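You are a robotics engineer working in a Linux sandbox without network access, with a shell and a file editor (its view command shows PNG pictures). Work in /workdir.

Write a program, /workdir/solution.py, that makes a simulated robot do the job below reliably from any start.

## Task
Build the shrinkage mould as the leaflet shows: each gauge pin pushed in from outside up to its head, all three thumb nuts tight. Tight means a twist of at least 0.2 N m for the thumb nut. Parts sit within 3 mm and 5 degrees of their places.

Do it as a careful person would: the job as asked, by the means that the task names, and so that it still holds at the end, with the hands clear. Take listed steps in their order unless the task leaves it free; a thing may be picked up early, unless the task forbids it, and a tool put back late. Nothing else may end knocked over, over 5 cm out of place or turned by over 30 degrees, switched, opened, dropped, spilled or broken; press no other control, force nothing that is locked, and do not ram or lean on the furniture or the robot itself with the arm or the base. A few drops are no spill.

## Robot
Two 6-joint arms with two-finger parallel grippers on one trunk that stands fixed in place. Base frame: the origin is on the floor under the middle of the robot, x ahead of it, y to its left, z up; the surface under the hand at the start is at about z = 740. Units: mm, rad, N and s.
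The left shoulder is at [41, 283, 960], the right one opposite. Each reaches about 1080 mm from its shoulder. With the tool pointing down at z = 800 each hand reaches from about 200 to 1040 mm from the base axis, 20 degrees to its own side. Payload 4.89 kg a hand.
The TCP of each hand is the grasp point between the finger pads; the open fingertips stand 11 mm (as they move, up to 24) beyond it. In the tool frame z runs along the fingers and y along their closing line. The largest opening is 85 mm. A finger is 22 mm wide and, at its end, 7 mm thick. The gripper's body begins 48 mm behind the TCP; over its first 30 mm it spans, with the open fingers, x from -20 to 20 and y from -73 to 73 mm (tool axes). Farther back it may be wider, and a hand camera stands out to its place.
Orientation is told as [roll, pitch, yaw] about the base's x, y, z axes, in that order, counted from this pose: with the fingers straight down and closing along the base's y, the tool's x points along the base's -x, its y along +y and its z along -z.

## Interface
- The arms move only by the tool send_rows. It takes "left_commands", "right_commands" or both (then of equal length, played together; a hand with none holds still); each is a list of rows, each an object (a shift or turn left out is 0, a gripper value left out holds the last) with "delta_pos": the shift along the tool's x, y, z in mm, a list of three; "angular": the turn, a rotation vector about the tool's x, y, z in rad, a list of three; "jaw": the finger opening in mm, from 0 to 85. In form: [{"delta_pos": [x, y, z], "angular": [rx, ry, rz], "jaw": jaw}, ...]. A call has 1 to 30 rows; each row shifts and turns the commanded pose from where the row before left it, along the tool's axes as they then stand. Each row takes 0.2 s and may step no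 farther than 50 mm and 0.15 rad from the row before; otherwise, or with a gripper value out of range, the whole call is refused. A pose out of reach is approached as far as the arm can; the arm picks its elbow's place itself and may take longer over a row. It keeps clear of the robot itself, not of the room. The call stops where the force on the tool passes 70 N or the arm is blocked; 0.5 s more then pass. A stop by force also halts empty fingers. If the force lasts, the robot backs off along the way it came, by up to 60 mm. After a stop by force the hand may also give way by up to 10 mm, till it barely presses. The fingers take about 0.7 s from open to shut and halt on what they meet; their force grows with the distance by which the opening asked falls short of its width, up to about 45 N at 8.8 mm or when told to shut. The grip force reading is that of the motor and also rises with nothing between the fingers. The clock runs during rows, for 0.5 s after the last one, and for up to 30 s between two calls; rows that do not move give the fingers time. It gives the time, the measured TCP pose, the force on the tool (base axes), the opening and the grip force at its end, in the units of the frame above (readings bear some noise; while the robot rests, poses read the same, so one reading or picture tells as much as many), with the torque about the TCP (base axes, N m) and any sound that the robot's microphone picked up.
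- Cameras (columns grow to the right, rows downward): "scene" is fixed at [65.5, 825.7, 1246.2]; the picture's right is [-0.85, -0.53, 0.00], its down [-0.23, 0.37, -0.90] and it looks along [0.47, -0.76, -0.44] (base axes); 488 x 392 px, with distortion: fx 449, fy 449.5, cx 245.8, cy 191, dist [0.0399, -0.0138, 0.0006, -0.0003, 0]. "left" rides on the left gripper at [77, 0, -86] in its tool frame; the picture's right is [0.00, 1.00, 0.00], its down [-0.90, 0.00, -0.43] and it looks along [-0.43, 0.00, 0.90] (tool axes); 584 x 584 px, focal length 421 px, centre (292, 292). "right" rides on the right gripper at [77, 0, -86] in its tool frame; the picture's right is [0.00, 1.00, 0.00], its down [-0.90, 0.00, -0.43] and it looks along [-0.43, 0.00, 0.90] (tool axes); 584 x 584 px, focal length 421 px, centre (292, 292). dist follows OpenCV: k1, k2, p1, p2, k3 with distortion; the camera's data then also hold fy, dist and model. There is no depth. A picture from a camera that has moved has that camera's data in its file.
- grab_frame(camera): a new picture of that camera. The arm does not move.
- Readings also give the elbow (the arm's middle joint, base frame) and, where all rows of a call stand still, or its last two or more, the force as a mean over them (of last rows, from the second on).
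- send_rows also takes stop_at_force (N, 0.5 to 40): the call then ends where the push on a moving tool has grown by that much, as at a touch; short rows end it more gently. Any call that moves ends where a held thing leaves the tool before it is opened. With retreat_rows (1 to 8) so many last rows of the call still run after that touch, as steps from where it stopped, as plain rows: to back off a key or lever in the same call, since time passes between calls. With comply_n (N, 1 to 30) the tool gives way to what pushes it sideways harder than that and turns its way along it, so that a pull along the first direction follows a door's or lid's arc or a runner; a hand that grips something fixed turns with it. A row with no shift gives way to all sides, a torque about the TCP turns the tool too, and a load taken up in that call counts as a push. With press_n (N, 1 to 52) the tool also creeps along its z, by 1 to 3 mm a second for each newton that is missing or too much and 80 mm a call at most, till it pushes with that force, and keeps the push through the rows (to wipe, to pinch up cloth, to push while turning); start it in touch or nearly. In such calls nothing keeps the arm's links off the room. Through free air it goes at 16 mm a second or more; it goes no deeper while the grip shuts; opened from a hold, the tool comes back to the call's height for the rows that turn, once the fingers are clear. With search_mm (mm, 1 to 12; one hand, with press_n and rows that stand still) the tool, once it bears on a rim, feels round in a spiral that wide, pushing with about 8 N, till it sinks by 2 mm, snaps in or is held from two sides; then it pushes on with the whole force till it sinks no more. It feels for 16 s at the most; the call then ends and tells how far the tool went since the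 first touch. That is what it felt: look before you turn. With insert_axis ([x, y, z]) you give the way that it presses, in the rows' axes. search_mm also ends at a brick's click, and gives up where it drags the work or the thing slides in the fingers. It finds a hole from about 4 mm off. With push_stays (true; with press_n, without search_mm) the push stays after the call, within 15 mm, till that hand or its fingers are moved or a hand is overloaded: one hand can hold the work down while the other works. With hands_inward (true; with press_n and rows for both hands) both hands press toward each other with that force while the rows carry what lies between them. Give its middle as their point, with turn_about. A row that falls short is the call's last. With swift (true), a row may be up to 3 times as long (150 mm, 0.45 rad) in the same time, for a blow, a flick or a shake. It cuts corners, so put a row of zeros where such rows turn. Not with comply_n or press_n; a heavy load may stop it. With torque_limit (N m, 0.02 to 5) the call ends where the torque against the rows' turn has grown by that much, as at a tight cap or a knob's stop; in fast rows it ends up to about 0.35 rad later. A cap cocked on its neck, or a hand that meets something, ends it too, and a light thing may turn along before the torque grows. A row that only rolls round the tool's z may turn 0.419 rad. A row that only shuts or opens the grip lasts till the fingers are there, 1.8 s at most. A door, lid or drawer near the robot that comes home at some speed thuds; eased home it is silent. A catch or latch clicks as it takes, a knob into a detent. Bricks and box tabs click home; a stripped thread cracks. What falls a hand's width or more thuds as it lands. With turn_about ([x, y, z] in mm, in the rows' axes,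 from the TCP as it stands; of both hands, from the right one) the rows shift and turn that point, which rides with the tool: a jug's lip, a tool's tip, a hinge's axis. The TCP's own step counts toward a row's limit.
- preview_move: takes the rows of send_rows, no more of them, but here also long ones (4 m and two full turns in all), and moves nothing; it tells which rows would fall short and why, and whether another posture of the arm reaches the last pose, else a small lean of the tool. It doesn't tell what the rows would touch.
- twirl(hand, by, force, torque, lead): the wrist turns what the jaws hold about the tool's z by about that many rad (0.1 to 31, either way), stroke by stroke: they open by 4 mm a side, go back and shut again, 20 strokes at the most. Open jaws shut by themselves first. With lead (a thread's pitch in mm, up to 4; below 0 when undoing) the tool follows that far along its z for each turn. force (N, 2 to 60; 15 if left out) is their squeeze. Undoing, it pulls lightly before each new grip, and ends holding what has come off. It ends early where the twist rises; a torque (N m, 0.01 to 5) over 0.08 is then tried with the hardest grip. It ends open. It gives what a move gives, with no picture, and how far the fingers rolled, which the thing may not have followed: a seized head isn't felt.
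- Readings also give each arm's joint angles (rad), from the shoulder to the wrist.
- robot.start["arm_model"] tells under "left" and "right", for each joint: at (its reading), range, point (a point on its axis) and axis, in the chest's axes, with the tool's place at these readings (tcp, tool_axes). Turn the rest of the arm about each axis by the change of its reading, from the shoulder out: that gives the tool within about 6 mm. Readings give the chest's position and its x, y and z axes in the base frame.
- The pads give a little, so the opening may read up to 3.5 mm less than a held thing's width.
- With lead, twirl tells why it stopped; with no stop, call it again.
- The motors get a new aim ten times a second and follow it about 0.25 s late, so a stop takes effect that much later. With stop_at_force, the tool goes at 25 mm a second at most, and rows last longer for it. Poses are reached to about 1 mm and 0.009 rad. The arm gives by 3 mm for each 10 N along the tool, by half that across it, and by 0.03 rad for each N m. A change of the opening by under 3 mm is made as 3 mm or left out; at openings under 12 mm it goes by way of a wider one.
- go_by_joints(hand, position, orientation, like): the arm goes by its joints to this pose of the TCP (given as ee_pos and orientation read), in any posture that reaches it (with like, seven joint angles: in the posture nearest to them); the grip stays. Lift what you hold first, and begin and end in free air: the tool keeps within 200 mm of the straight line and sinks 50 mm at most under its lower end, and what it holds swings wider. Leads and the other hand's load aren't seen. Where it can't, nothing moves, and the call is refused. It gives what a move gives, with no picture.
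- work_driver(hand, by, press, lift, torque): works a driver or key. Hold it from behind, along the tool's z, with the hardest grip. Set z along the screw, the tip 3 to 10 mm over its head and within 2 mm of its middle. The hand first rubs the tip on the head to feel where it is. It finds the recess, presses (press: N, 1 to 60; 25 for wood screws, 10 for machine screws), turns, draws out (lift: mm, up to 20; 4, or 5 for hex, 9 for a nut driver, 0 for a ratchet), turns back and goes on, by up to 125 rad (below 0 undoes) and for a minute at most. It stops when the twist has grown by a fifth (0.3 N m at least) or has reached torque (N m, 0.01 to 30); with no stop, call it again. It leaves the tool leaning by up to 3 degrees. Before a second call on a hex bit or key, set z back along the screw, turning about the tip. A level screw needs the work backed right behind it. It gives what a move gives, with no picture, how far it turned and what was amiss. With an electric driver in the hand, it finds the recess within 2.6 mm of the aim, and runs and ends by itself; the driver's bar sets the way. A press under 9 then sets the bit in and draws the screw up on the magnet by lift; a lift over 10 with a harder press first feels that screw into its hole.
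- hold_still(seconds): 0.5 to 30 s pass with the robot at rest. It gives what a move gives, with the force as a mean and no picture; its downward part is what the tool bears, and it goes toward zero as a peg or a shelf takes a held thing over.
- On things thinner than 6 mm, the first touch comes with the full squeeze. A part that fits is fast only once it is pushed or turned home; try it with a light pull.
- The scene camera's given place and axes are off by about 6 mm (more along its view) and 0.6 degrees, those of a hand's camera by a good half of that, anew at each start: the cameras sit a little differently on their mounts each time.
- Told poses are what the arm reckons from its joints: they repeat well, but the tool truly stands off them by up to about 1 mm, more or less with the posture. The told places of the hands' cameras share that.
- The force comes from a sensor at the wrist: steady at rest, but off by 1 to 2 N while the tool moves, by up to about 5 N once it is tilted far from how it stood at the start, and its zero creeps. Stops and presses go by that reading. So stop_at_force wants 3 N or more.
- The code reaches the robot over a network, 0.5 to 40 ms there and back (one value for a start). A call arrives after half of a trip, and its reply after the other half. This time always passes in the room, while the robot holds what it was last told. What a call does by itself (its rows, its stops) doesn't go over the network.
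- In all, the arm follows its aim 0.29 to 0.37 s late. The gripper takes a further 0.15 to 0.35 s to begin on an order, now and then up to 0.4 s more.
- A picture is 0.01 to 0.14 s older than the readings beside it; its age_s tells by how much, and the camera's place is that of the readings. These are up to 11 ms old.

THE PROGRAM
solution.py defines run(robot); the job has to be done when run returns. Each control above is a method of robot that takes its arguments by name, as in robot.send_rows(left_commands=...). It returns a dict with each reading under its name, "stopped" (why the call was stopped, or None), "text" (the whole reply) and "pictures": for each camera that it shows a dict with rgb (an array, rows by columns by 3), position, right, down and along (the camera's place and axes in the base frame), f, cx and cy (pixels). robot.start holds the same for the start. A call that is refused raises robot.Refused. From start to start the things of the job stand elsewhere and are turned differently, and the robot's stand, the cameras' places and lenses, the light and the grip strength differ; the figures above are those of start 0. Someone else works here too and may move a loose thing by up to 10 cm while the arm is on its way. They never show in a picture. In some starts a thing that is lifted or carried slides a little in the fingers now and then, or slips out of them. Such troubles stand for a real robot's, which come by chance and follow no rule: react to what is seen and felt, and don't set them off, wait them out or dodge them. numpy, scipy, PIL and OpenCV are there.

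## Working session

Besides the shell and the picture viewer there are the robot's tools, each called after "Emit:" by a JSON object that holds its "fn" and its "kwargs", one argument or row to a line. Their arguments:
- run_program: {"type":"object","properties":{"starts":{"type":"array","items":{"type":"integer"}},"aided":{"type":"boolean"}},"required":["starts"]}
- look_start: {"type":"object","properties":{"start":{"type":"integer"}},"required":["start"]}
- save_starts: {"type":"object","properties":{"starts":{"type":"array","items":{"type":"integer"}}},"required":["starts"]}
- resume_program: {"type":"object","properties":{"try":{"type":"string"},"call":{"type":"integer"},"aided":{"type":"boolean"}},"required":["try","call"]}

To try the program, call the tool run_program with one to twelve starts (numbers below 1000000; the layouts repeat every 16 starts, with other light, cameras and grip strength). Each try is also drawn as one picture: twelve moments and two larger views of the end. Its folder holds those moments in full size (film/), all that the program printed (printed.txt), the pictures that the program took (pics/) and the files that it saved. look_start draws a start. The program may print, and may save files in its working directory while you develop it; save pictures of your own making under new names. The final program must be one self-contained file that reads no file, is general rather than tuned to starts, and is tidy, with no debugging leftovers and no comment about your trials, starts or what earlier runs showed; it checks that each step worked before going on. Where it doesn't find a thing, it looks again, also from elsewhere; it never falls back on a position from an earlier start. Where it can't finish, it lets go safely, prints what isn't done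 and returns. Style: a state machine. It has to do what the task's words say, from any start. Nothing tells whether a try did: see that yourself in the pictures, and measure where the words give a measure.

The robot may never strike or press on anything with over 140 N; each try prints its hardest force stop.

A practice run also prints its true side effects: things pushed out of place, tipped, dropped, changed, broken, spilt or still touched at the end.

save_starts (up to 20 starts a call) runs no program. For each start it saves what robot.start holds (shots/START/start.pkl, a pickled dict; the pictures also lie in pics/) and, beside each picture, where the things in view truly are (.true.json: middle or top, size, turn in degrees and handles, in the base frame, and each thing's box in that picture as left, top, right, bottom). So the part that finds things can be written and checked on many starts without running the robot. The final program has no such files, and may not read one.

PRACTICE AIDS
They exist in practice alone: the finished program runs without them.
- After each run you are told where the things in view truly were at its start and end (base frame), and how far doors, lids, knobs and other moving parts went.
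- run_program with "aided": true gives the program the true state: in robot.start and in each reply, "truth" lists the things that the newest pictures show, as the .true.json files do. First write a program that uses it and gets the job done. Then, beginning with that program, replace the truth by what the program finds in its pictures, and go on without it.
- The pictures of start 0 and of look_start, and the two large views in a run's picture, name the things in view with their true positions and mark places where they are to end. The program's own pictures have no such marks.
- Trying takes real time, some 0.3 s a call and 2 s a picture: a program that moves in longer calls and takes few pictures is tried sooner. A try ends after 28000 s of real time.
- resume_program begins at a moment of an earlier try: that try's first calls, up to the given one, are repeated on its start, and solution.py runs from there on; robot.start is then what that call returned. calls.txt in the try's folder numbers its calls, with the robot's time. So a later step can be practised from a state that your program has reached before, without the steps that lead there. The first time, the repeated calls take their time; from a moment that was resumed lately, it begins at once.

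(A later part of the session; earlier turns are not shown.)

View /tmp/a.jpg

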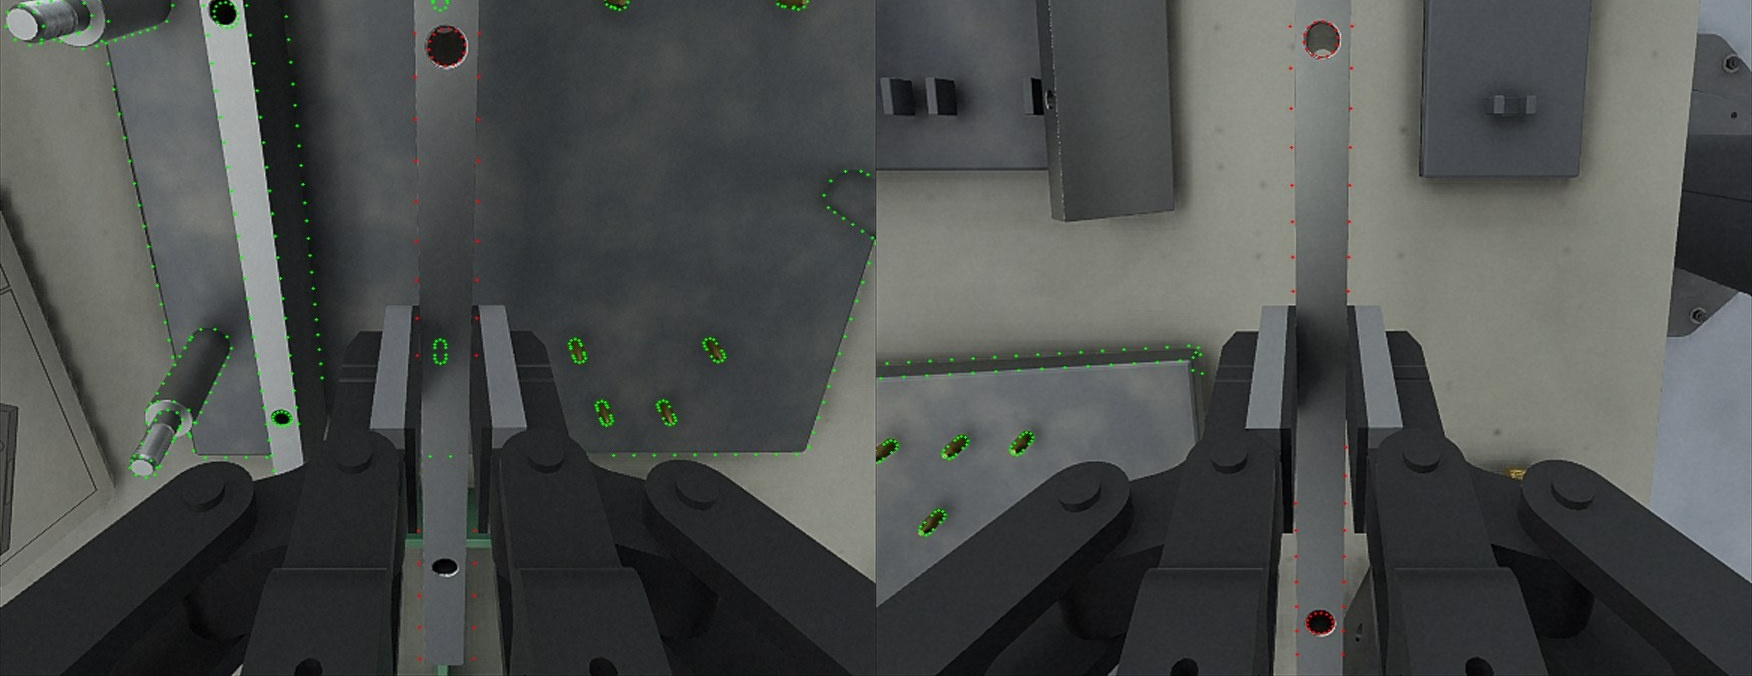

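```bash
cd /workdir && ls && wc -l src/* && cat dev/build.sh && grep -n "def " src/80_job.py src/30_views.py src/50_finding.py
```

```text
dev
pics
runs
shots
solution.py
src
src_bak1
src_bak2
src_bak3
src_bak4
src_bak5
start0
view
    14 src/00_head.py
   222 src/10_geometry.py
    44 src/20_gripper.py
   174 src/30_views.py
    92 src/40_parts.py
   558 src/50_finding.py
   270 src/55_bench.py
   221 src/60_arms.py
   421 src/70_planning.py
   523 src/80_job.py
  2539 total
#!/bin/bash
# build.sh [extra files]: src + dev/dbg.py -> solution.py and dev/sol.py;  build.sh final: strips #DBG lines
cd /workdir
if [ "$1" = final ]; then cat src/*.py | grep -v '#DBG$' > solution.py; else cat src/*.py dev/dbg.py > dev/sol.py; cat dev/sol.py "$@" > solution.py; fi
python3 -c "import ast;ast.parse(open('/workdir/solution.py').read())"
src/80_job.py:15:def aimed_at(place, distance, yaw, pitch, roll):
src/80_job.py:24:    def __init__(self, robot):
src/80_job.py:30:    def run(self):
src/80_job.py:51:    def park(self, hand):
src/80_job.py:58:    def other(self, hand):
src/80_job.py:61:    def travel(self, hand, T, jaw=None):
src/80_job.py:72:    def hover(self, hand, T):
src/80_job.py:75:    def views_of(self, hand, place, count, distances):
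src/80_job.py:86:    def look_twice(self, hand, hover):
src/80_job.py:97:    def nearest_hand(self, place):
src/80_job.py:102:    def survey(self):
src/80_job.py:126:    def get_bearings(self, pictures):
src/80_job.py:151:    def choose(self):
src/80_job.py:173:    def inspect(self):
src/80_job.py:195:    def reach_down(self):
src/80_job.py:208:    def pick(self):
src/80_job.py:228:    def push(self):
src/80_job.py:244:    def carry(self):
src/80_job.py:265:    def look_at_load(self):
src/80_job.py:281:    def tool_at(self, T):
src/80_job.py:284:    def short_of_goal(self):
src/80_job.py:291:    def is_home(self):
src/80_job.py:299:    def lower(self, free, force, beyond=2.5):
src/80_job.py:306:    def let_go(self, hand):
src/80_job.py:310:    def put_down(self):
src/80_job.py:322:    def hand_over(self):
src/80_job.py:353:    def seat(self):
src/80_job.py:364:    def start_pin(self):
src/80_job.py:374:    def push_home(self):
src/80_job.py:386:    def start_nut(self):
src/80_job.py:398:    def thread(self, T, step):
src/80_job.py:405:    def tighten(self):
src/80_job.py:426:    def wind_back(self, arc):
src/80_job.py:434:    def seen_at(self, slot, views):
src/80_job.py:443:    def check(self):
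src/80_job.py:459:    def recover(self):
src/80_job.py:476:    def search(self):
src/80_job.py:487:    def review(self):
src/80_job.py:506:    def finish(self):
src/80_job.py:522:def run(robot):
src/30_views.py:5:def sample(image, uv):
src/30_views.py:17:    def __init__(self):
src/30_views.py:20:    def balance(self, pictures):
src/30_views.py:33:    def __init__(self, picture, camera, jaw):
src/30_views.py:42:    def T(self):
src/30_views.py:46:    def eye(self):
src/30_views.py:49:    def project(self, points):
src/30_views.py:54:    def on_level(self, uv, z):
src/30_views.py:59:    def within(self, uv, border=2):
src/30_views.py:63:    def colour(self):
src/30_views.py:67:    def grey(self):
src/30_views.py:71:    def light(self):
src/30_views.py:75:    def brass(self):
src/30_views.py:80:    def green(self):
src/30_views.py:85:    def open(self):
src/30_views.py:96:    def sees(self, points):
src/30_views.py:100:def seek_edges(view, shape, T, reach, blockers):
src/30_views.py:142:def nudged(T, change, frame):
src/30_views.py:147:def fit_edges(views, shape, T, freedom, reaches=(5, 3, 2, 2), frame=np.eye(3), blockers=None):
src/50_finding.py:18:    def __init__(self, views, area, cell):
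src/50_finding.py:22:    def layers(self, channel, z):
src/50_finding.py:30:    def mean(self, channel, z):
src/50_finding.py:38:    def sweep(self, probes, yaws, count, gap):
src/50_finding.py:62:def facing(views, T, most=4):
src/50_finding.py:69:def distinct(things, gap, least):
src/50_finding.py:78:def inside(area, place):
src/50_finding.py:82:def dowel_spots(view):
src/50_finding.py:100:def find_dowel_pattern(views):
src/50_finding.py:113:def calibrate(camera, views, base):
src/50_finding.py:118:    def misses(x, matches):
src/50_finding.py:142:def stud_side(views, base):
src/50_finding.py:149:def hole_depth(light, reach):
src/50_finding.py:157:def holes_show(views, thing, unseen=0.0):
src/50_finding.py:171:def has_flanks(view, ends, half):
src/50_finding.py:180:def small_holes(view, area, level):
src/50_finding.py:193:def find_standing(kind, views, area, blockers=None):
src/50_finding.py:217:def level_frame(T):
src/50_finding.py:222:def tilt_of(T):
src/50_finding.py:227:def refit(thing, views, blockers=None, reaches=(4, 3, 2, 2), tumbled=False):
src/50_finding.py:235:def with_holes_placed(thing, views):
src/50_finding.py:249:    def __init__(self, view, known, area):
src/50_finding.py:270:    def explained(self, uv, angle, known):
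src/50_finding.py:287:    def match(self, places, axes, half, blur):
src/50_finding.py:303:    def guesses(self, half, count, dice):
src/50_finding.py:324:def find_fallen(kind, views, area, known):
src/50_finding.py:331:    def match(places, axes, blur):
src/50_finding.py:362:def brassy(view):
src/50_finding.py:366:def brass_spots(views, area):
src/50_finding.py:380:def across(view, points, axes):
src/50_finding.py:385:def mean_in_views(views, values_in):
src/50_finding.py:394:def axis_pose(place, axis):
src/50_finding.py:400:def directions(yaws, rises):
src/50_finding.py:405:def brass_match(views, shape, places, axes):
src/50_finding.py:412:    def values_in(view):
src/50_finding.py:420:def shaft_match(views, places, axes):
src/50_finding.py:424:    def values_in(view):
src/50_finding.py:438:def fit_nut(views, spot, blockers):
src/50_finding.py:454:def fit_pin(views, spot, blockers):
src/50_finding.py:474:def find_brass(views, area, blockers=None):
src/50_finding.py:484:def greenest_pose(views, T):
src/50_finding.py:496:def find_frame(views, area):
src/50_finding.py:516:def dimness(view):
src/50_finding.py:521:def find_plates(kind, views, others):
src/50_finding.py:541:def find_leaflet(views):
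src/50_finding.py:543:    def paleness(view):
```

```bash
cd /workdir && cat src/80_job.py
```

```text
# --------------------------------------------------------------------------- the job

SURVEY_LEVEL = 1045.0
SURVEY = ((470, 340, 10), (470, 110, 10), (640, 200, 8), (780, 25, 0), (830, 150, 0), (850, 330, 0), (850, 520, 0),
          (670, 540, 8), (450, 540, 10))
LOOKOUTS = ((0, 25, 0), (0, 15, 25), (0, 15, -25), (40, -10, 0), (70, 25, 0), (-40, -10, 0), (-70, 25, 0),
            (0, -5, 0), (0, -25, 0), (60, -25, 0), (-60, -25, 0), (0, -15, 20), (0, -15, -20))
PARKING = (400, 660, 1060)
MOST_SETBACKS, MOST_REVIEWS, MOST_TURNS, MOST_SECONDS, SEARCH_REACH = 20, 4, 15, 9000, 210
MOST_SECONDS = 3600  #DBG


def aimed_at(place, distance, yaw, pitch, roll):
    """The tool's pose that has a place in the clear upper middle of its camera's picture."""
    T = tool_pose((0, 0, 0), yaw, pitch, roll)
    return shifted(T, place - carry(T @ CAMERA_IN_TOOL, (0, -0.13 * distance, distance)))


class Job:
    """The state machine. Each state is a method that does one step, checks it, and gives the next state."""

    def __init__(self, robot):
        self.hands = [Hand(robot, side) for side in ("left", "right")]
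        self.failures = (Trouble, robot.Refused, ArithmeticError, LookupError, ValueError)
        self.bench, self.move, self.busy, self.parked = Bench(), None, self.hands[0], set()
        self.setbacks, self.reviews, self.trouble_spot = 0, 0, None

    def run(self):
        state = self.survey
        DBG['bench'] = self.bench  #DBG
        if 'resume' in DBG: dbg_restore(self, DBG['resume']); state = self.choose  #DBG
        while state:
            dbg(f"[{state.__name__}]")  #DBG
            try:
                state = state()
            except self.failures as trouble:
                print(f"{state.__name__}: {trouble}")
                if not isinstance(trouble, Trouble): import traceback; dbg('CRASH', traceback.format_exc())  #DBG
                dbg('TROUBLE', self.busy.side, self.busy.pose[:3, 3], self.busy.width, self.busy.clock)  #DBG
                self.setbacks += 1
                if self.trouble_spot is None:
                    self.trouble_spot = np.r_[self.busy.pose[:2, 3], BENCH]
                state = self.recover
            if state and (self.setbacks >= MOST_SETBACKS or self.busy.clock > MOST_SECONDS):
                state = self.finish

    # ----- moving and looking

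    def park(self, hand):
        poses = Planner(self.bench).route(hand, tool_pose(PARKING * hand.arm.flip), OPEN)
        if poses is None:
            raise Trouble(f"the {hand.side} hand has no clear way out")
        hand.move(poses, jaw=OPEN)
        self.parked.add(hand)

    def other(self, hand):
        return self.hands[hand is self.hands[0]]

    def travel(self, hand, T, jaw=None):
        """Takes a hand to a pose over the top of everything, with the other hand out of the way."""
        if self.other(hand) not in self.parked and self.other(hand).load is None:
            self.park(self.other(hand))
        self.busy = hand
        self.parked.discard(hand)
        poses = Planner(self.bench).route(hand, T, jaw)
        if poses is None:
            raise Trouble(f"the {hand.side} hand has no clear way")
        hand.move(poses, hand.pace, jaw)

    def hover(self, hand, T):
        return hovering(T, hand.outline(), self.bench.ceiling())

    def views_of(self, hand, place, count, distances):
        """Views of a place from several sides. Each setback starts them from another side."""
        views, planner, first = [], Planner(self.bench), 2 * (self.setbacks // 2) % len(LOOKOUTS)
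        for angles in LOOKOUTS[first:] + LOOKOUTS[:first]:
            for T in (aimed_at(place, distance, *angles) for distance in distances):
                if len(views) < count and planner.gap(hand, T, hand.outline(OPEN), 25) >= 25 and planner.route(hand, T):
                    self.travel(hand, T, OPEN)
                    views.append(hand.look())
                    break
        return views

    def look_twice(self, hand, hover):
        """A view from beside a hovering pose, and one from that pose itself."""
        planner, views = Planner(self.bench), []
        beside = [shifted(hover, about(UP, heading(hover)) @ (x, y, 10)) for x in (-35, 20) for y in (-65, 65)]
        beside = sorted(beside[:2], key=lambda T: apart(T, hand.aim)) + beside[2:]
        clear = (T for T in beside if planner.gap(hand, T, hand.outline(OPEN), 9) >= 9 and planner.route(hand, T))
        for T in (next(clear, shifted(hover, 25 * UP)), hover):
            self.travel(hand, T, OPEN)
            views.append(hand.look())
        return views

    def nearest_hand(self, place):
        return self.busy if abs(place[1]) < 150 else self.hands[0 if place[1] > 0 else 1]

    # ----- getting to know the bench

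    def survey(self):
        """Looks over the whole bench."""
        pictures, new = {hand: [] for hand in self.hands}, self.bench.spots is None
        offset = 25.0 * (self.setbacks % 3) * np.array([-1, 1, -1])
        for hand in self.hands:
            for x, y, pitch in SURVEY:
                T = tool_pose((offset + (x, y, SURVEY_LEVEL)) * hand.arm.flip, 0, pitch)
                if Planner(self.bench).route(hand, T):
                    self.travel(hand, T, OPEN)
                    pictures[hand].append(hand.picture())
        if new:
            self.get_bearings(pictures)
        views = [View(picture, hand.camera, OPEN) for hand in self.hands for picture in pictures[hand]]
        if new:
            self.bench.fixtures = find_leaflet(views) or self.bench.fixtures
            self.bench.find_upright_parts(views, BENCH_AREA)
            self.bench.find_fixtures(views)
            self.bench.find_fallen_parts(views, BENCH_AREA)
        else:
            self.bench.take_stock(views, BENCH_AREA)
            self.setbacks += 3 * (self.bench.next_kind() in self.bench.missing_kinds())
        dbg_things(self.bench)  #DBG
        return self.choose

    def get_bearings(self, pictures):
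        """Finds the base, and learns from its dowels how each camera sits and how the arms differ."""
        views, found = {}, []
        for hand in self.hands:
            hand.camera.balance([picture["rgb"] for picture in pictures[hand]])
            views[hand] = [View(picture, hand.camera, OPEN) for picture in pictures[hand]]
        everything = sum(views.values(), [])
        base, self.bench.fixtures = find_dowel_pattern(everything), find_leaflet(everything)
        if base is None or not self.bench.fixtures:
            raise Trouble("the base or the leaflet is not to be seen")
        for hand in reversed(self.hands):
            close = self.views_of(hand, base[:3, 3], 6, (260, 320, 380))
            seen = calibrate(hand.camera, views[hand] + close, base)
            if seen is None:
                raise Trouble(f"the {hand.side} camera could not be calibrated")
            found.append(stud_side(close, seen))
            dbg(hand.side, len(close), found[-1][:3, 3], heading(found[-1]), hand.camera.mount[:3, 3])  #DBG
        if turned(*found) > 3 or apart(*found) > 8:
            raise Trouble("the cameras don't agree about the base")
        self.bench.base = pose(np.r_[np.mean([T[:2, 3] for T in found], axis=0), BENCH], found[0][:3, :3])
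        for hand, T in zip(reversed(self.hands), found):
            hand.allow_for(self.bench.base[:3, 3] - T[:3, 3])

    # ----- taking a part

    def choose(self):
        """Picks the next part in the leaflet's order, strays on the base first."""
        kind, self.trouble_spot = self.bench.next_kind(), None
        dbg_state(self)  #DBG
        if kind is None:
            return self.review
        things = self.bench.loose_of(kind)
        strays = [thing for thing in things if self.bench.lies_on_base(thing)]
        self.move = plan_move(self.bench, self.hands, strays)
        if self.move is None or self.move.grip.style == PUSH:
            self.move = plan_room(self.bench, self.hands, strays) or self.move
        self.move = self.move or plan_move(self.bench, self.hands, things)
        if self.move is None or self.move.grip.style in (ROUGH, PUSH) and not self.move.goal.slot:
            self.move = plan_clearing(self.bench, self.hands, things) or self.move
        if self.move is None:
            self.trouble_spot = self.bench.base[:3, 3]
            if things:
                self.trouble_spot = self.bench.forget(things[self.setbacks % len(things)])
            raise Trouble(f"no {kind} can be taken")
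        dbg_move(self.move)  #DBG
        return self.inspect

    def inspect(self):
        """Looks closely at the chosen part, and plans the move anew from where it truly is."""
        _, hand, thing, grip, goal = self.move
        views = self.look_twice(hand, self.hover(hand, thing.T @ inverse(grip.held)))
        blockers = bodies_of(self.bench.things(thing))
        seen = seen_again(thing, views, blockers, (7, 5, 3, 2, 2))
        dbg_draw('inspect', views, [seen or thing])  #DBG
        if seen is None or refit(seen, views[-1:], blockers, (2,)).score < 0.7 * seen.score:
            self.trouble_spot = self.bench.forget(thing)
            raise Trouble(f"the {thing.kind} is not where it was")
        dbg('   seen %.2f' % seen.score, seen.place - thing.place, 'yaw %.2f rise %.1f z %.1f' % (heading(seen.T) - heading(thing.T), math.degrees(math.asin(np.clip(seen.T[2, 0], -1, 1))), seen.place[2] - BENCH))  #DBG
        thing.T = self.bench.likeliest_pose(seen, thing)
        same = Planner(self.bench, thing).into_slot([hand], thing, np.inf) if goal.slot else None
        self.move = same or plan_move(self.bench, self.hands, [thing])
        if self.move is None:
            raise Trouble(f"the {thing.kind} can't be taken")
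        dbg_move(self.move)  #DBG
        if self.move.hand is not hand:
            self.setbacks += 1
            return self.inspect
        return self.push if self.move.grip.style == PUSH else self.pick

    def reach_down(self):
        """Brings the fingers round or beside the chosen part, feeling their way over the last stretch."""
        _, hand, thing, grip, _ = self.move
        tool = thing.T @ inverse(grip.held)
        self.bench.failed.append(tool)
        self.travel(hand, self.hover(hand, before(tool)), grip.opening)
        hand.move([before(tool)])
        if not hand.feel(shifted(tool, 5 * way_in(tool)), 6, 5):
            hand.feel(tool, 5, 2.5)
        if apart(hand.aim, tool) > 2:
            hand.move([before(tool)], 15)
            raise Trouble(f"the fingers met something on their way to the {thing.kind}")

    def pick(self):
        _, hand, thing, grip, goal = self.move
        self.reach_down()
        self.bench.forget(thing)
        hand.take(thing, grip)
        if thing.kind in ROUND and grip.style != ROUGH and thing.T[2, 0] < 0.9:
            view = hand.look()
            offset, plainness = brass_offset(hand.load, view)
            dbg('   taken %.1f %.2f' % (offset, plainness)); dbg_draw('taken', [view], [Thing(thing.kind, view.tool @ hand.load.T)])  #DBG
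            if abs(offset) > 3.5 or plainness < (0.15 if grip.style == SOUND else 0.03):
                hand.release(RELEASE_SLACK)
                raise Trouble(f"the {thing.kind} is not between the fingers as it should be")
            hand.load.T = shifted(hand.load.T, offset * X_AXIS)
        self.bench.failed.pop()
        if goal.slot and self.bench.started_slot(thing):
            return self.tighten
        DBG['lift'] = 1  #DBG
        hand.move([shifted(hand.aim, rise * UP) for rise in (3, 10, 20)], 15)
        return self.carry

    def push(self):
        """Pushes a pin home, or a part that can't be taken aside, with the shut fingers."""
        _, hand, thing, grip, goal = self.move
        self.reach_down()
        start, way = hand.aim, goal.T[:3, 0] if goal.slot else unit(goal.T[:3, 3] - thing.place)
        hand.feel(shifted(start, way * (apart(thing.T, goal.T) + PUSH_GAP + 3)), 12, 2 if goal.slot else 5)
        dbg('   pushed %.1f of %.1f' % (apart(start, hand.aim), apart(thing.T, goal.T)), hand.force)  #DBG
        self.bench.forget(thing)
        self.trouble_spot = thing.place + (hand.aim - start)[:3, 3]
        hand.move([shifted(hand.aim, -PUSH_GAP * way)])
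        self.let_go(hand)
        self.setbacks += 1
        return self.check if goal.slot else self.search

    # ----- bringing it to its place

    def carry(self):
        """Brings the held part over its goal, and sees how it sits in the fingers and where the mould is."""
        _, hand, thing, grip, goal = self.move
        tool, low = self.tool_at(entry_of(thing.kind, goal)), thing.kind in SMALL and not goal.slot
        self.travel(hand, shifted(tool, 42 * UP) if low else self.hover(hand, tool))
        if grip.style == ROUGH:
            return self.put_down
        view = self.look_at_load()
        if goal.in_air:
            return self.hand_over
        if not goal.slot:
            return self.put_down
        in_base = inverse(self.bench.base) @ goal.T
        if not self.bench.place_base([view], [Thing(thing.kind, view.tool @ hand.load.T)]):
            raise Trouble("the mould is not where it was")
        goal, grip = goal._replace(T=self.bench.base @ in_base), grip._replace(held=hand.load.T)
        self.move = self.move._replace(goal=goal)
        if thing.kind not in ROUND and Planner(self.bench).putting(hand, thing, grip, goal) is None:
            raise Trouble(f"the {thing.kind} can't be set in as it now sits in the fingers")
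        return {"pin": self.start_pin, "nut": self.start_nut}.get(thing.kind, self.seat)

    def look_at_load(self):
        """Sees how the held part sits in the fingers. A pin or nut that has slid is not brought to its slot."""
        _, hand, thing, _, goal = self.move
        view = hand.look()
        if thing.kind in ROUND:
            offset, plainness = brass_offset(hand.load, view)
            dbg('   brass %.1f %.2f' % (offset, plainness))  #DBG
            unsure = abs(offset) > 1.1 or plainness < 0.15
        else:
            hand.load = seen_in_hand(hand.load, view, bodies_of(self.bench.mould()))
            unsure = hand.load.score < 0.3
        dbg_draw('carry', [view], [Thing(hand.load.kind, view.tool @ hand.load.T), self.bench], 1)  #DBG
        if unsure and goal.slot:
            raise Trouble(f"the {thing.kind} has slid in the fingers")
        return view

    def tool_at(self, T):
        return T @ inverse(self.move.hand.load.T)

    def short_of_goal(self):
        """How far the held part still has to go: a pin along itself, anything else downward."""
        _, hand, thing, _, goal = self.move
        rest = (goal.T - hand.pose @ hand.load.T)[:3, 3]
        dbg('   rest', rest, hand.force)  #DBG
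        return rest @ (goal.T[:3, 0] if thing.kind == "pin" and goal.slot else -UP)

    def is_home(self):
        """Whether the held part is all the way in. If it seems not, it may just have slid in the fingers."""
        if self.move.thing.kind == "pin":
            return self.short_of_goal() < 1.8
        if self.short_of_goal() > 2.2:
            self.look_at_load()
        return self.short_of_goal() < 2.5

    def lower(self, free, force, beyond=2.5):
        """Brings the held part down to its goal, feeling its way over the last part."""
        hand, tool = self.move.hand, self.tool_at(self.move.goal.T)
        hand.move([shifted(tool, (hand.aim - tool)[2, 3] * UP)], hand.pace)
        if not hand.feel(shifted(tool, (free + 6) * UP), 8, 5):
            hand.feel(shifted(tool, -beyond * UP), force, 2)

    def let_go(self, hand):
        hand.release(RELEASE_SLACK)
        hand.move([shifted(hand.aim, 8 * UP), self.hover(hand, shifted(hand.aim, 8 * UP))], 25)

    def put_down(self):
        _, hand, thing, grip, goal = self.move
        self.lower(8 if grip.style == SOUND else 36, 4, 15 if grip.style == ROUGH else 2.5)
        self.short_of_goal()  #DBG
        if grip.style == ROUGH:
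            self.trouble_spot = goal.T[:3, 3]
        else:
            self.bench.loose.append(Thing(thing.kind, goal.T))
        self.let_go(hand)
        self.setbacks += 1
        return self.choose if self.trouble_spot is None else self.search

    def hand_over(self):
        """The other hand takes the held wall across its thickness, so that it can stand it up."""
        giver, planner = self.move.hand, Planner(self.bench)
        hand = self.other(giver)
        grip, wall = planner.taking_over(hand, giver), Thing("wall", giver.pose @ giver.load.T)
        back = pose((0, 0, -75))
        self.travel(hand, wall.T @ inverse(grip.held) @ back, grip.opening)
        view = hand.look()
        fingers = Bodies([solid.placed(giver.pose) for solid in finger_solids(40) + HAND_SOLIDS])
        T, score = fit_edges([view], wall.shape, wall.T, (1, 1, 1, 1, 1, 1), (5, 3, 2), blockers=fingers)
        dbg('   handed %.2f' % score, (T - wall.T)[:3, 3], turned(T, wall.T)); dbg_draw('over', [view], [Thing('wall', T)], 1)  #DBG
        tool = T @ inverse(grip.held)
        if score < 0.3:
            raise Trouble("the wall is not seen in the other hand")
        try:
            hand.move([tool @ back, tool @ pose((0, 0, -35))], 15)
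            if hand.feel(tool, 5, 5):
                raise Trouble("the fingers met the wall")
            hand.take(Thing("wall", T), grip)
        except Trouble:
            hand.move([tool @ back], 15)
            raise
        giver.release(20)
        giver.move([giver.aim @ back], 15)
        self.park(giver)
        self.move = planner.onward(self.hands, hand, grip, slots=True)
        if self.move is None:
            raise Trouble("there is no place for the wall")
        dbg_move(self.move)  #DBG
        return self.carry

    def seat(self):
        """Sets a wall or a block on its dowels, or the frame on its studs."""
        _, hand, thing, _, _ = self.move
        self.lower(ENTRY[thing.kind], 12)
        if not self.is_home():
            hand.press(15, search_mm=3)
            if not self.is_home():
                raise Trouble(f"the {thing.kind} does not go down")
        self.let_go(hand)
        return self.check

    def start_pin(self):
        """Brings the held pin down in front of its hole."""
        _, hand, _, _, goal = self.move
        tool = self.tool_at(entry_of("pin", goal))
        hand.move([self.hover(hand, tool), shifted(tool, 25 * UP)], 25)
        if hand.feel(tool, 6, 5):
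            raise Trouble("something is in the way of the pin")
        self.look_at_load()
        return self.push_home

    def push_home(self):
        _, hand, _, _, goal = self.move
        way = goal.T[:3, 0]
        hand.feel(shifted(hand.aim, way * (self.short_of_goal() + 3)), 12, 2)
        if not self.is_home():
            hand.press(14, search_mm=3, insert_axis=(way @ hand.aim[:3, :3]).tolist())
            if not self.is_home():
                hand.move([shifted(hand.aim, -way * max(ENTRY["pin"] + 6 - self.short_of_goal(), 0))], 5)
                raise Trouble("the pin does not go in")
        self.let_go(hand)
        return self.check

    def start_nut(self):
        """Sets the held nut on its stud. If the tool has to lean for that, the nut is taken afresh to be turned."""
        hand = self.move.hand
        self.lower(ENTRY["nut"], 4)
        if not 2 < self.short_of_goal() < ENTRY["nut"] + 6:
            raise Trouble("the nut does not sit on its stud")
        if angle_between(hand.aim[:3, 2], -UP) < 5:
            return self.tighten
        self.bench.loose.append(Thing("nut", hand.pose @ hand.load.T))
        self.let_go(hand)
        return self.choose

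    def thread(self, T, step):
        """The poses in which the hand can follow the nut's thread from T on, in steps of so many degrees."""
        hand, stud, planner = self.move.hand, self.move.goal.T[:3, 3], Planner(self.bench)
        points, angles = gripper_skin(round(NUT_WIDTH + RELEASE_SLACK + 4)), step * np.arange(1, 2 * MOST_ROWS)
        poses = (pose(stud + UP * NUT_PITCH * a / 360, about(UP, a)) @ pose(-stud) @ T for a in angles)
        return [T, *itertools.takewhile(lambda P: hand.arm.reaches(P) and planner.gap(hand, P, points, 1) > 0, poses)]

    def tighten(self):
        """Runs the nut down stroke by stroke until it bears, then draws it tight with the hardest grip.
        Where the fingers slip short of the twist asked, the next proof is tried. Each asks for more than is needed."""
        hand, proofs, turns = self.move.hand, list(NUT_PROOFS), 0.0
        rise = BENCH + FRAME_TOP + 3.0 - carry(hand.aim, gripper_skin(round(NUT_WIDTH)))[:, 2].min()
        arc = self.thread(self.thread(shifted(hand.aim, rise * UP), 8)[-1], -8)
        hand.load, stroke = None, self.thread(hand.aim, -8)
        while turns < MOST_TURNS and proofs:
            turns += max(8 * len(stroke), 60) / 360
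            if hand.turn_nut(stroke, NUT_WIDTH - 5, NUT_BEARS):
                step, twist = proofs.pop(0)
                self.wind_back(arc)
                if hand.turn_nut(self.thread(arc[0], -step)[:120 // step], 0, twist):
                    dbg('   tight after %.1f turns, clock %.0f' % (turns, hand.clock))  #DBG
                    self.let_go(hand)
                    return self.check
            else:
                proofs = list(NUT_PROOFS)
            stroke = self.wind_back(arc)
        raise Trouble("the nut does not get tight")

    def wind_back(self, arc):
        """Takes the open fingers back round the nut to the start of an arc. Gives that arc."""
        hand = self.move.hand
        hand.move(arc[int(np.argmin([turned(T, hand.aim) for T in arc]))::-1])
        if apart(hand.aim, arc[0]) > 1.2:
            hand.move(arc[:1])
        return arc

    def seen_at(self, slot, views):
        """The part in a slot, or nearly in. Where these views don't show it right in, further ones are taken."""
        T = self.bench.slot_pose(slot)
        seen = self.bench.seen_at_slot(slot, views)
        if not self.bench.is_right_in(seen, slot):
            views = self.views_of(self.nearest_hand(T[:3, 3]), T[:3, 3], 3, (220, 280, 340))
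            seen = self.bench.seen_at_slot(slot, views)
        return seen

    def check(self):
        """Sees whether the part that was just let go sits in its slot."""
        _, hand, thing, _, goal = self.move
        if hand.width < 10:
            hand.set_jaw(OPEN)
        view = hand.look()
        dbg('   clock %.0f' % hand.clock); dbg_draw('check', [view], [Thing(thing.kind, goal.T)])  #DBG
        if not self.bench.is_right_in(self.seen_at(goal.slot, [view]), goal.slot):
            self.trouble_spot = goal.T[:3, 3]
            raise Trouble(f"the {thing.kind} is not seen in its place")
        self.bench.fit(goal.slot)
        self.setbacks, self.bench.failed = 0, []
        return self.choose

    # ----- after a trouble

    def recover(self):
        """Gets the hands clear. A part that is still held is put down, to be taken afresh."""
        for hand in self.hands:
            hand.confirm_load()
        hand = self.other(self.busy) if self.other(self.busy).load else self.busy
        if hand.load is None:
            self.let_go(hand)
            return self.survey if self.bench.spots is None else self.search
        hand.move([self.hover(hand, shifted(hand.aim, UP))], 15)
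        move = Planner(self.bench).onward(self.hands, hand, self.move.grip, slots=False)
        if move is None:
            hand.set_down_here()
            return self.recover
        self.move = move
        dbg_move(self.move)  #DBG
        return self.carry

    def search(self):
        """Looks round the place of a trouble, and over the whole bench if a part is still missing."""
        spot = np.r_[self.trouble_spot[:2], BENCH + 10]
        views = self.views_of(self.nearest_hand(spot), spot, 4, (330, 280, 400))
        area = (spot[:2, None] + (-SEARCH_REACH, SEARCH_REACH)).ravel()
        self.bench.take_stock(views, area)
        dbg_draw('search', views, self.bench.things(), 1)  #DBG
        return self.survey if self.bench.missing_kinds() else self.choose

    # ----- the end

    def review(self):
        """Looks at all pins and nuts once more. One that is out of its place is taken up again."""
        self.reviews, views = self.reviews + 1, []
        for place in carry(self.bench.base, [(x, 0, WALL_TOP) for x in (-105, 105)]):
            views += self.views_of(self.nearest_hand(place), place, 4, (240, 300, 360))
        self.bench.place_base(views)
        dbg_draw('review', views[::2], [self.bench], 1)  #DBG
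        for slot in [slot for slot in self.bench.fitted if slot[0] in ROUND]:
            T = self.bench.slot_pose(slot)
            seen = self.seen_at(slot, facing(views, T))
            if seen is None:
                del self.bench.fitted[slot]
                self.trouble_spot = T[:3, 3]
            elif -carry(inverse(T), seen.place)[0] > (1.2 if slot[0] == "pin" and self.reviews == 1 else PLAY[slot[0]]):
                self.bench.unfit(slot, seen.T)
        if self.bench.next_kind() is None or self.reviews >= MOST_REVIEWS:
            return self.finish
        return self.choose if self.trouble_spot is None else self.search

    def finish(self):
        """Lets go of what is held, takes the hands clear, and tells what isn't done."""
        for hand in self.hands:
            try:
                if hand.load:
                    hand.set_down_here()
                    self.let_go(hand)
                self.park(hand)
            except self.failures as trouble:
                print(f"finish: {trouble}")
        undone = [f"{len(self.bench.free_slots(kind))} x {kind}" for kind in SLOTS if self.bench.free_slots(kind)]
        print("Not done: " + ", ".join(undone) if undone else "The mould is built.")
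        dbg('clock %.0f cpu %.0f' % (self.busy.clock, time.process_time()))  #DBG
        return None


def run(robot):
    Job(robot).run()
```

```bash
cd /workdir && cat src/30_views.py | sed -n 95,175p; grep -n "def seen_in_hand" -A28 src/*.py; grep -n "before" src/*.py | grep -v '"""'
```

```text
    def sees(self, points):
        return sample(self.open, self.project(points)) > 0.99


def seek_edges(view, shape, T, reach, blockers):
    """Looks across a shape's outline for the picture's edges.

    Gives the outline's points, their normals in the picture, the offsets of the edges found
    (pixels) and how sharp each one is (0 to 1)."""
    p, t, inner, look = shape.outline(carry(inverse(T), view.eye))
    world = carry(T, p)
    uv = view.project(world)
    along = view.project(carry(T, p + 0.1 * t)) - uv
    usable = view.within(uv, 3) & (np.linalg.norm(along, axis=1) > 0.02)
    usable &= ~view.fingers.hide(view.eye, world, 0.3, 0.995)
    if blockers is not None:
        usable &= ~blockers.hide(view.eye, world, until=0.99)
    if not usable.any():
        return None
    p, uv, look, along = p[usable], uv[usable], look[usable], unit(along[usable])
    normal = along[:, ::-1] * (1, -1)
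    normal *= np.where(((uv - view.project(carry(T, inner[usable]))) * normal).sum(1) < 0, -1, 1)[:, None]
    steps = np.arange(-reach - 1.5, reach + 1.51, 0.5)
    grid = (uv[:, None, None] + steps[:, None, None] * normal[:, None, None]
            + np.array([-1.2, 0, 1.2])[:, None] * along[:, None, None])
    colour = sample(view.colour, grid).mean(2)
    rise = colour[:, 4:] - colour[:, :-4]
    level = np.maximum(colour.mean((1, 2)), 25)[:, None]
    slope = np.sqrt((rise ** 2).mean(2)) / level
    signed = look >= LOOKS.index("hole")
    slope[signed] = (rise.mean(2) / level)[signed]
    golden = look == LOOKS.index("brass")
    if golden.any():
        brass = sample(view.brass, grid[golden]).mean(2)
        slope[golden] = (brass[:, :-4] - brass[:, 4:]) * 0.6
    steps = steps[3:-3]
    before, here, after = slope[:, :-2], slope[:, 1:-1], slope[:, 2:]
    peaks = np.where((here >= before) & (here > after) & (here > 0), here, 0)
    best = (np.sqrt(peaks) * np.exp(-0.5 * (steps / (0.8 * reach)) ** 2)).argmax(1)
    rows = np.arange(len(p))
    a, b, c = before[rows, best], here[rows, best], after[rows, best]
    offset = steps[best] + 0.5 * np.clip(0.5 * (a - c) / np.minimum(a - 2 * b + c, -1e-6), -0.5, 0.5)
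    sharp = np.clip((peaks[rows, best] - 0.025) / 0.08, 0, 1)
    return p, normal, offset, sharp


def nudged(T, change, frame):
    """T, shifted and turned about its own origin by six amounts (mm, degrees) along a frame's axes."""
    return pose(T[:3, 3] + frame @ change[:3], turn(frame @ np.radians(change[3:])) @ T[:3, :3])


def fit_edges(views, shape, T, freedom, reaches=(5, 3, 2, 2), frame=np.eye(3), blockers=None):
    """Moves a shape until its outline lies on the edges in the views.

    `freedom` holds how far it may be expected to shift and turn (mm, degrees) along the frame's
    axes. Gives the pose and the share of the outline that the pictures bear out."""
    freedom = np.asarray(freedom, float)
    total = np.zeros(6)
    for reach in reaches:
        slopes, offsets, weights = [], [], []
        for view in views:
            found = seek_edges(view, shape, T, reach, blockers)
            if found is not None:
                p, normal, offset, sharp = found
                uv = view.project(carry(T, p))
                slopes.append(np.stack([((view.project(carry(nudged(T, 0.01 * e, frame), p)) - uv) * normal).sum(1)
                                        for e in np.eye(6)], 1) * (100 * freedom))
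                offsets.append(offset)
                weights.append(sharp)
        if not offsets:
            return T, 0.0
        J, r, w = np.vstack(slopes), np.concatenate(offsets), np.concatenate(weights)
        step = np.zeros(6)
        for scale in (reach, reach / 2, reach / 3, reach / 4, reach / 4):
            trust = w / (1 + ((r - J @ step) / scale) ** 2) ** 2
            step = np.linalg.solve(J.T @ (J * trust[:, None]) + np.eye(6), J.T @ (trust * r) - total)
        total += step
        T = nudged(T, step * freedom, frame)
    return T, float((w * np.exp(-0.5 * (r - J @ step) ** 2)).sum() / max(len(w), 30))
src/55_bench.py:33:def seen_in_hand(load, view, blockers):
src/55_bench.py-34-    """A held wall, block or frame as a view shows it, told in the tool's frame. It may have slid or turned."""
src/55_bench.py-35-    def fit(x, z, pitch):
src/55_bench.py-36-        start = view.tool @ nudged(load.T, np.array([x, 0, z, 0, pitch, 0]), np.eye(3))
src/55_bench.py-37-        freedom = (1, 0.3, 1, 0.3, 1.5, 0.3)
src/55_bench.py-38-        T, score = fit_edges([view], load.shape, start, freedom, (4, 3, 2, 2), view.tool[:3, :3], blockers)
src/55_bench.py-39-        return Thing(load.kind, inverse(view.tool) @ T, score)
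src/55_bench.py-40-
src/55_bench.py-41-    def merit(seen):
src/55_bench.py-42-        return seen.score - 0.004 * (apart(seen.T, load.T) + turned(seen.T, load.T) / 2)
src/55_bench.py-43-
src/55_bench.py-44-    down = -view.tool[2, [0, 2]]
src/55_bench.py-45-    best = max((fit(*(slide * down), 0) for slide in (0, 2, 4, 6.5, 9, 12)), key=merit)
src/55_bench.py-46-    if best.score < 0.5:
src/55_bench.py-47-        starts = itertools.product(range(-9, 10, 3), range(-3, 13, 3), (-16, -8, 0, 8, 16))
src/55_bench.py-48-        best = max([best] + [fit(*start) for start in starts], key=merit)
src/55_bench.py-49-    dbg('   in hand %.2f' % best.score, (best.T - load.T)[:3, 3], np.degrees(turn_of(best.T[:3, :3] @ load.T[:3, :3].T)))  #DBG
src/55_bench.py-50-    moved = apart(best.T, load.T) > 1.2 or turned(best.T, load.T) > 2.5
src/55_bench.py-51-    return best if moved else Thing(load.kind, load.T, best.score)
src/55_bench.py-52-
src/55_bench.py-53-
src/55_bench.py-54-def brass_offset(load, view):
src/55_bench.py-55-    """How far along the tool's x a held round part's brass shows from where it is thought to be, and how plainly."""
src/55_bench.py-56-    T, way = view.tool @ load.T, view.tool[:3, 0]
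src/55_bench.py-57-    p, t, inner, look = load.shape.outline(carry(inverse(T), view.eye))
src/55_bench.py-58-    p, t, inner = carry(T, p), t @ T[:3, :3].T, carry(T, inner)
src/55_bench.py-59-    out = across(view, p, t)
src/55_bench.py-60-    out *= np.sign((out * (p - inner)).sum(1, keepdims=True))
src/55_bench.py-61-    shown = (look == LOOKS.index("brass")) & ~view.fingers.hide(view.eye, p, 0.3, 0.995)
src/30_views.py:132:    before, here, after = slope[:, :-2], slope[:, 1:-1], slope[:, 2:]
src/30_views.py:133:    peaks = np.where((here >= before) & (here > after) & (here > 0), here, 0)
src/30_views.py:136:    a, b, c = before[rows, best], here[rows, best], after[rows, best]
src/70_planning.py:103:def before(tool):
src/70_planning.py:201:        if strain is None or not hand.arm.reaches(hovering(before(tool), gripper_skin(OPEN), self.ceiling)):
src/80_job.py:200:        self.travel(hand, self.hover(hand, before(tool)), grip.opening)
src/80_job.py:201:        hand.move([before(tool)])
src/80_job.py:205:            hand.move([before(tool)], 15)
```

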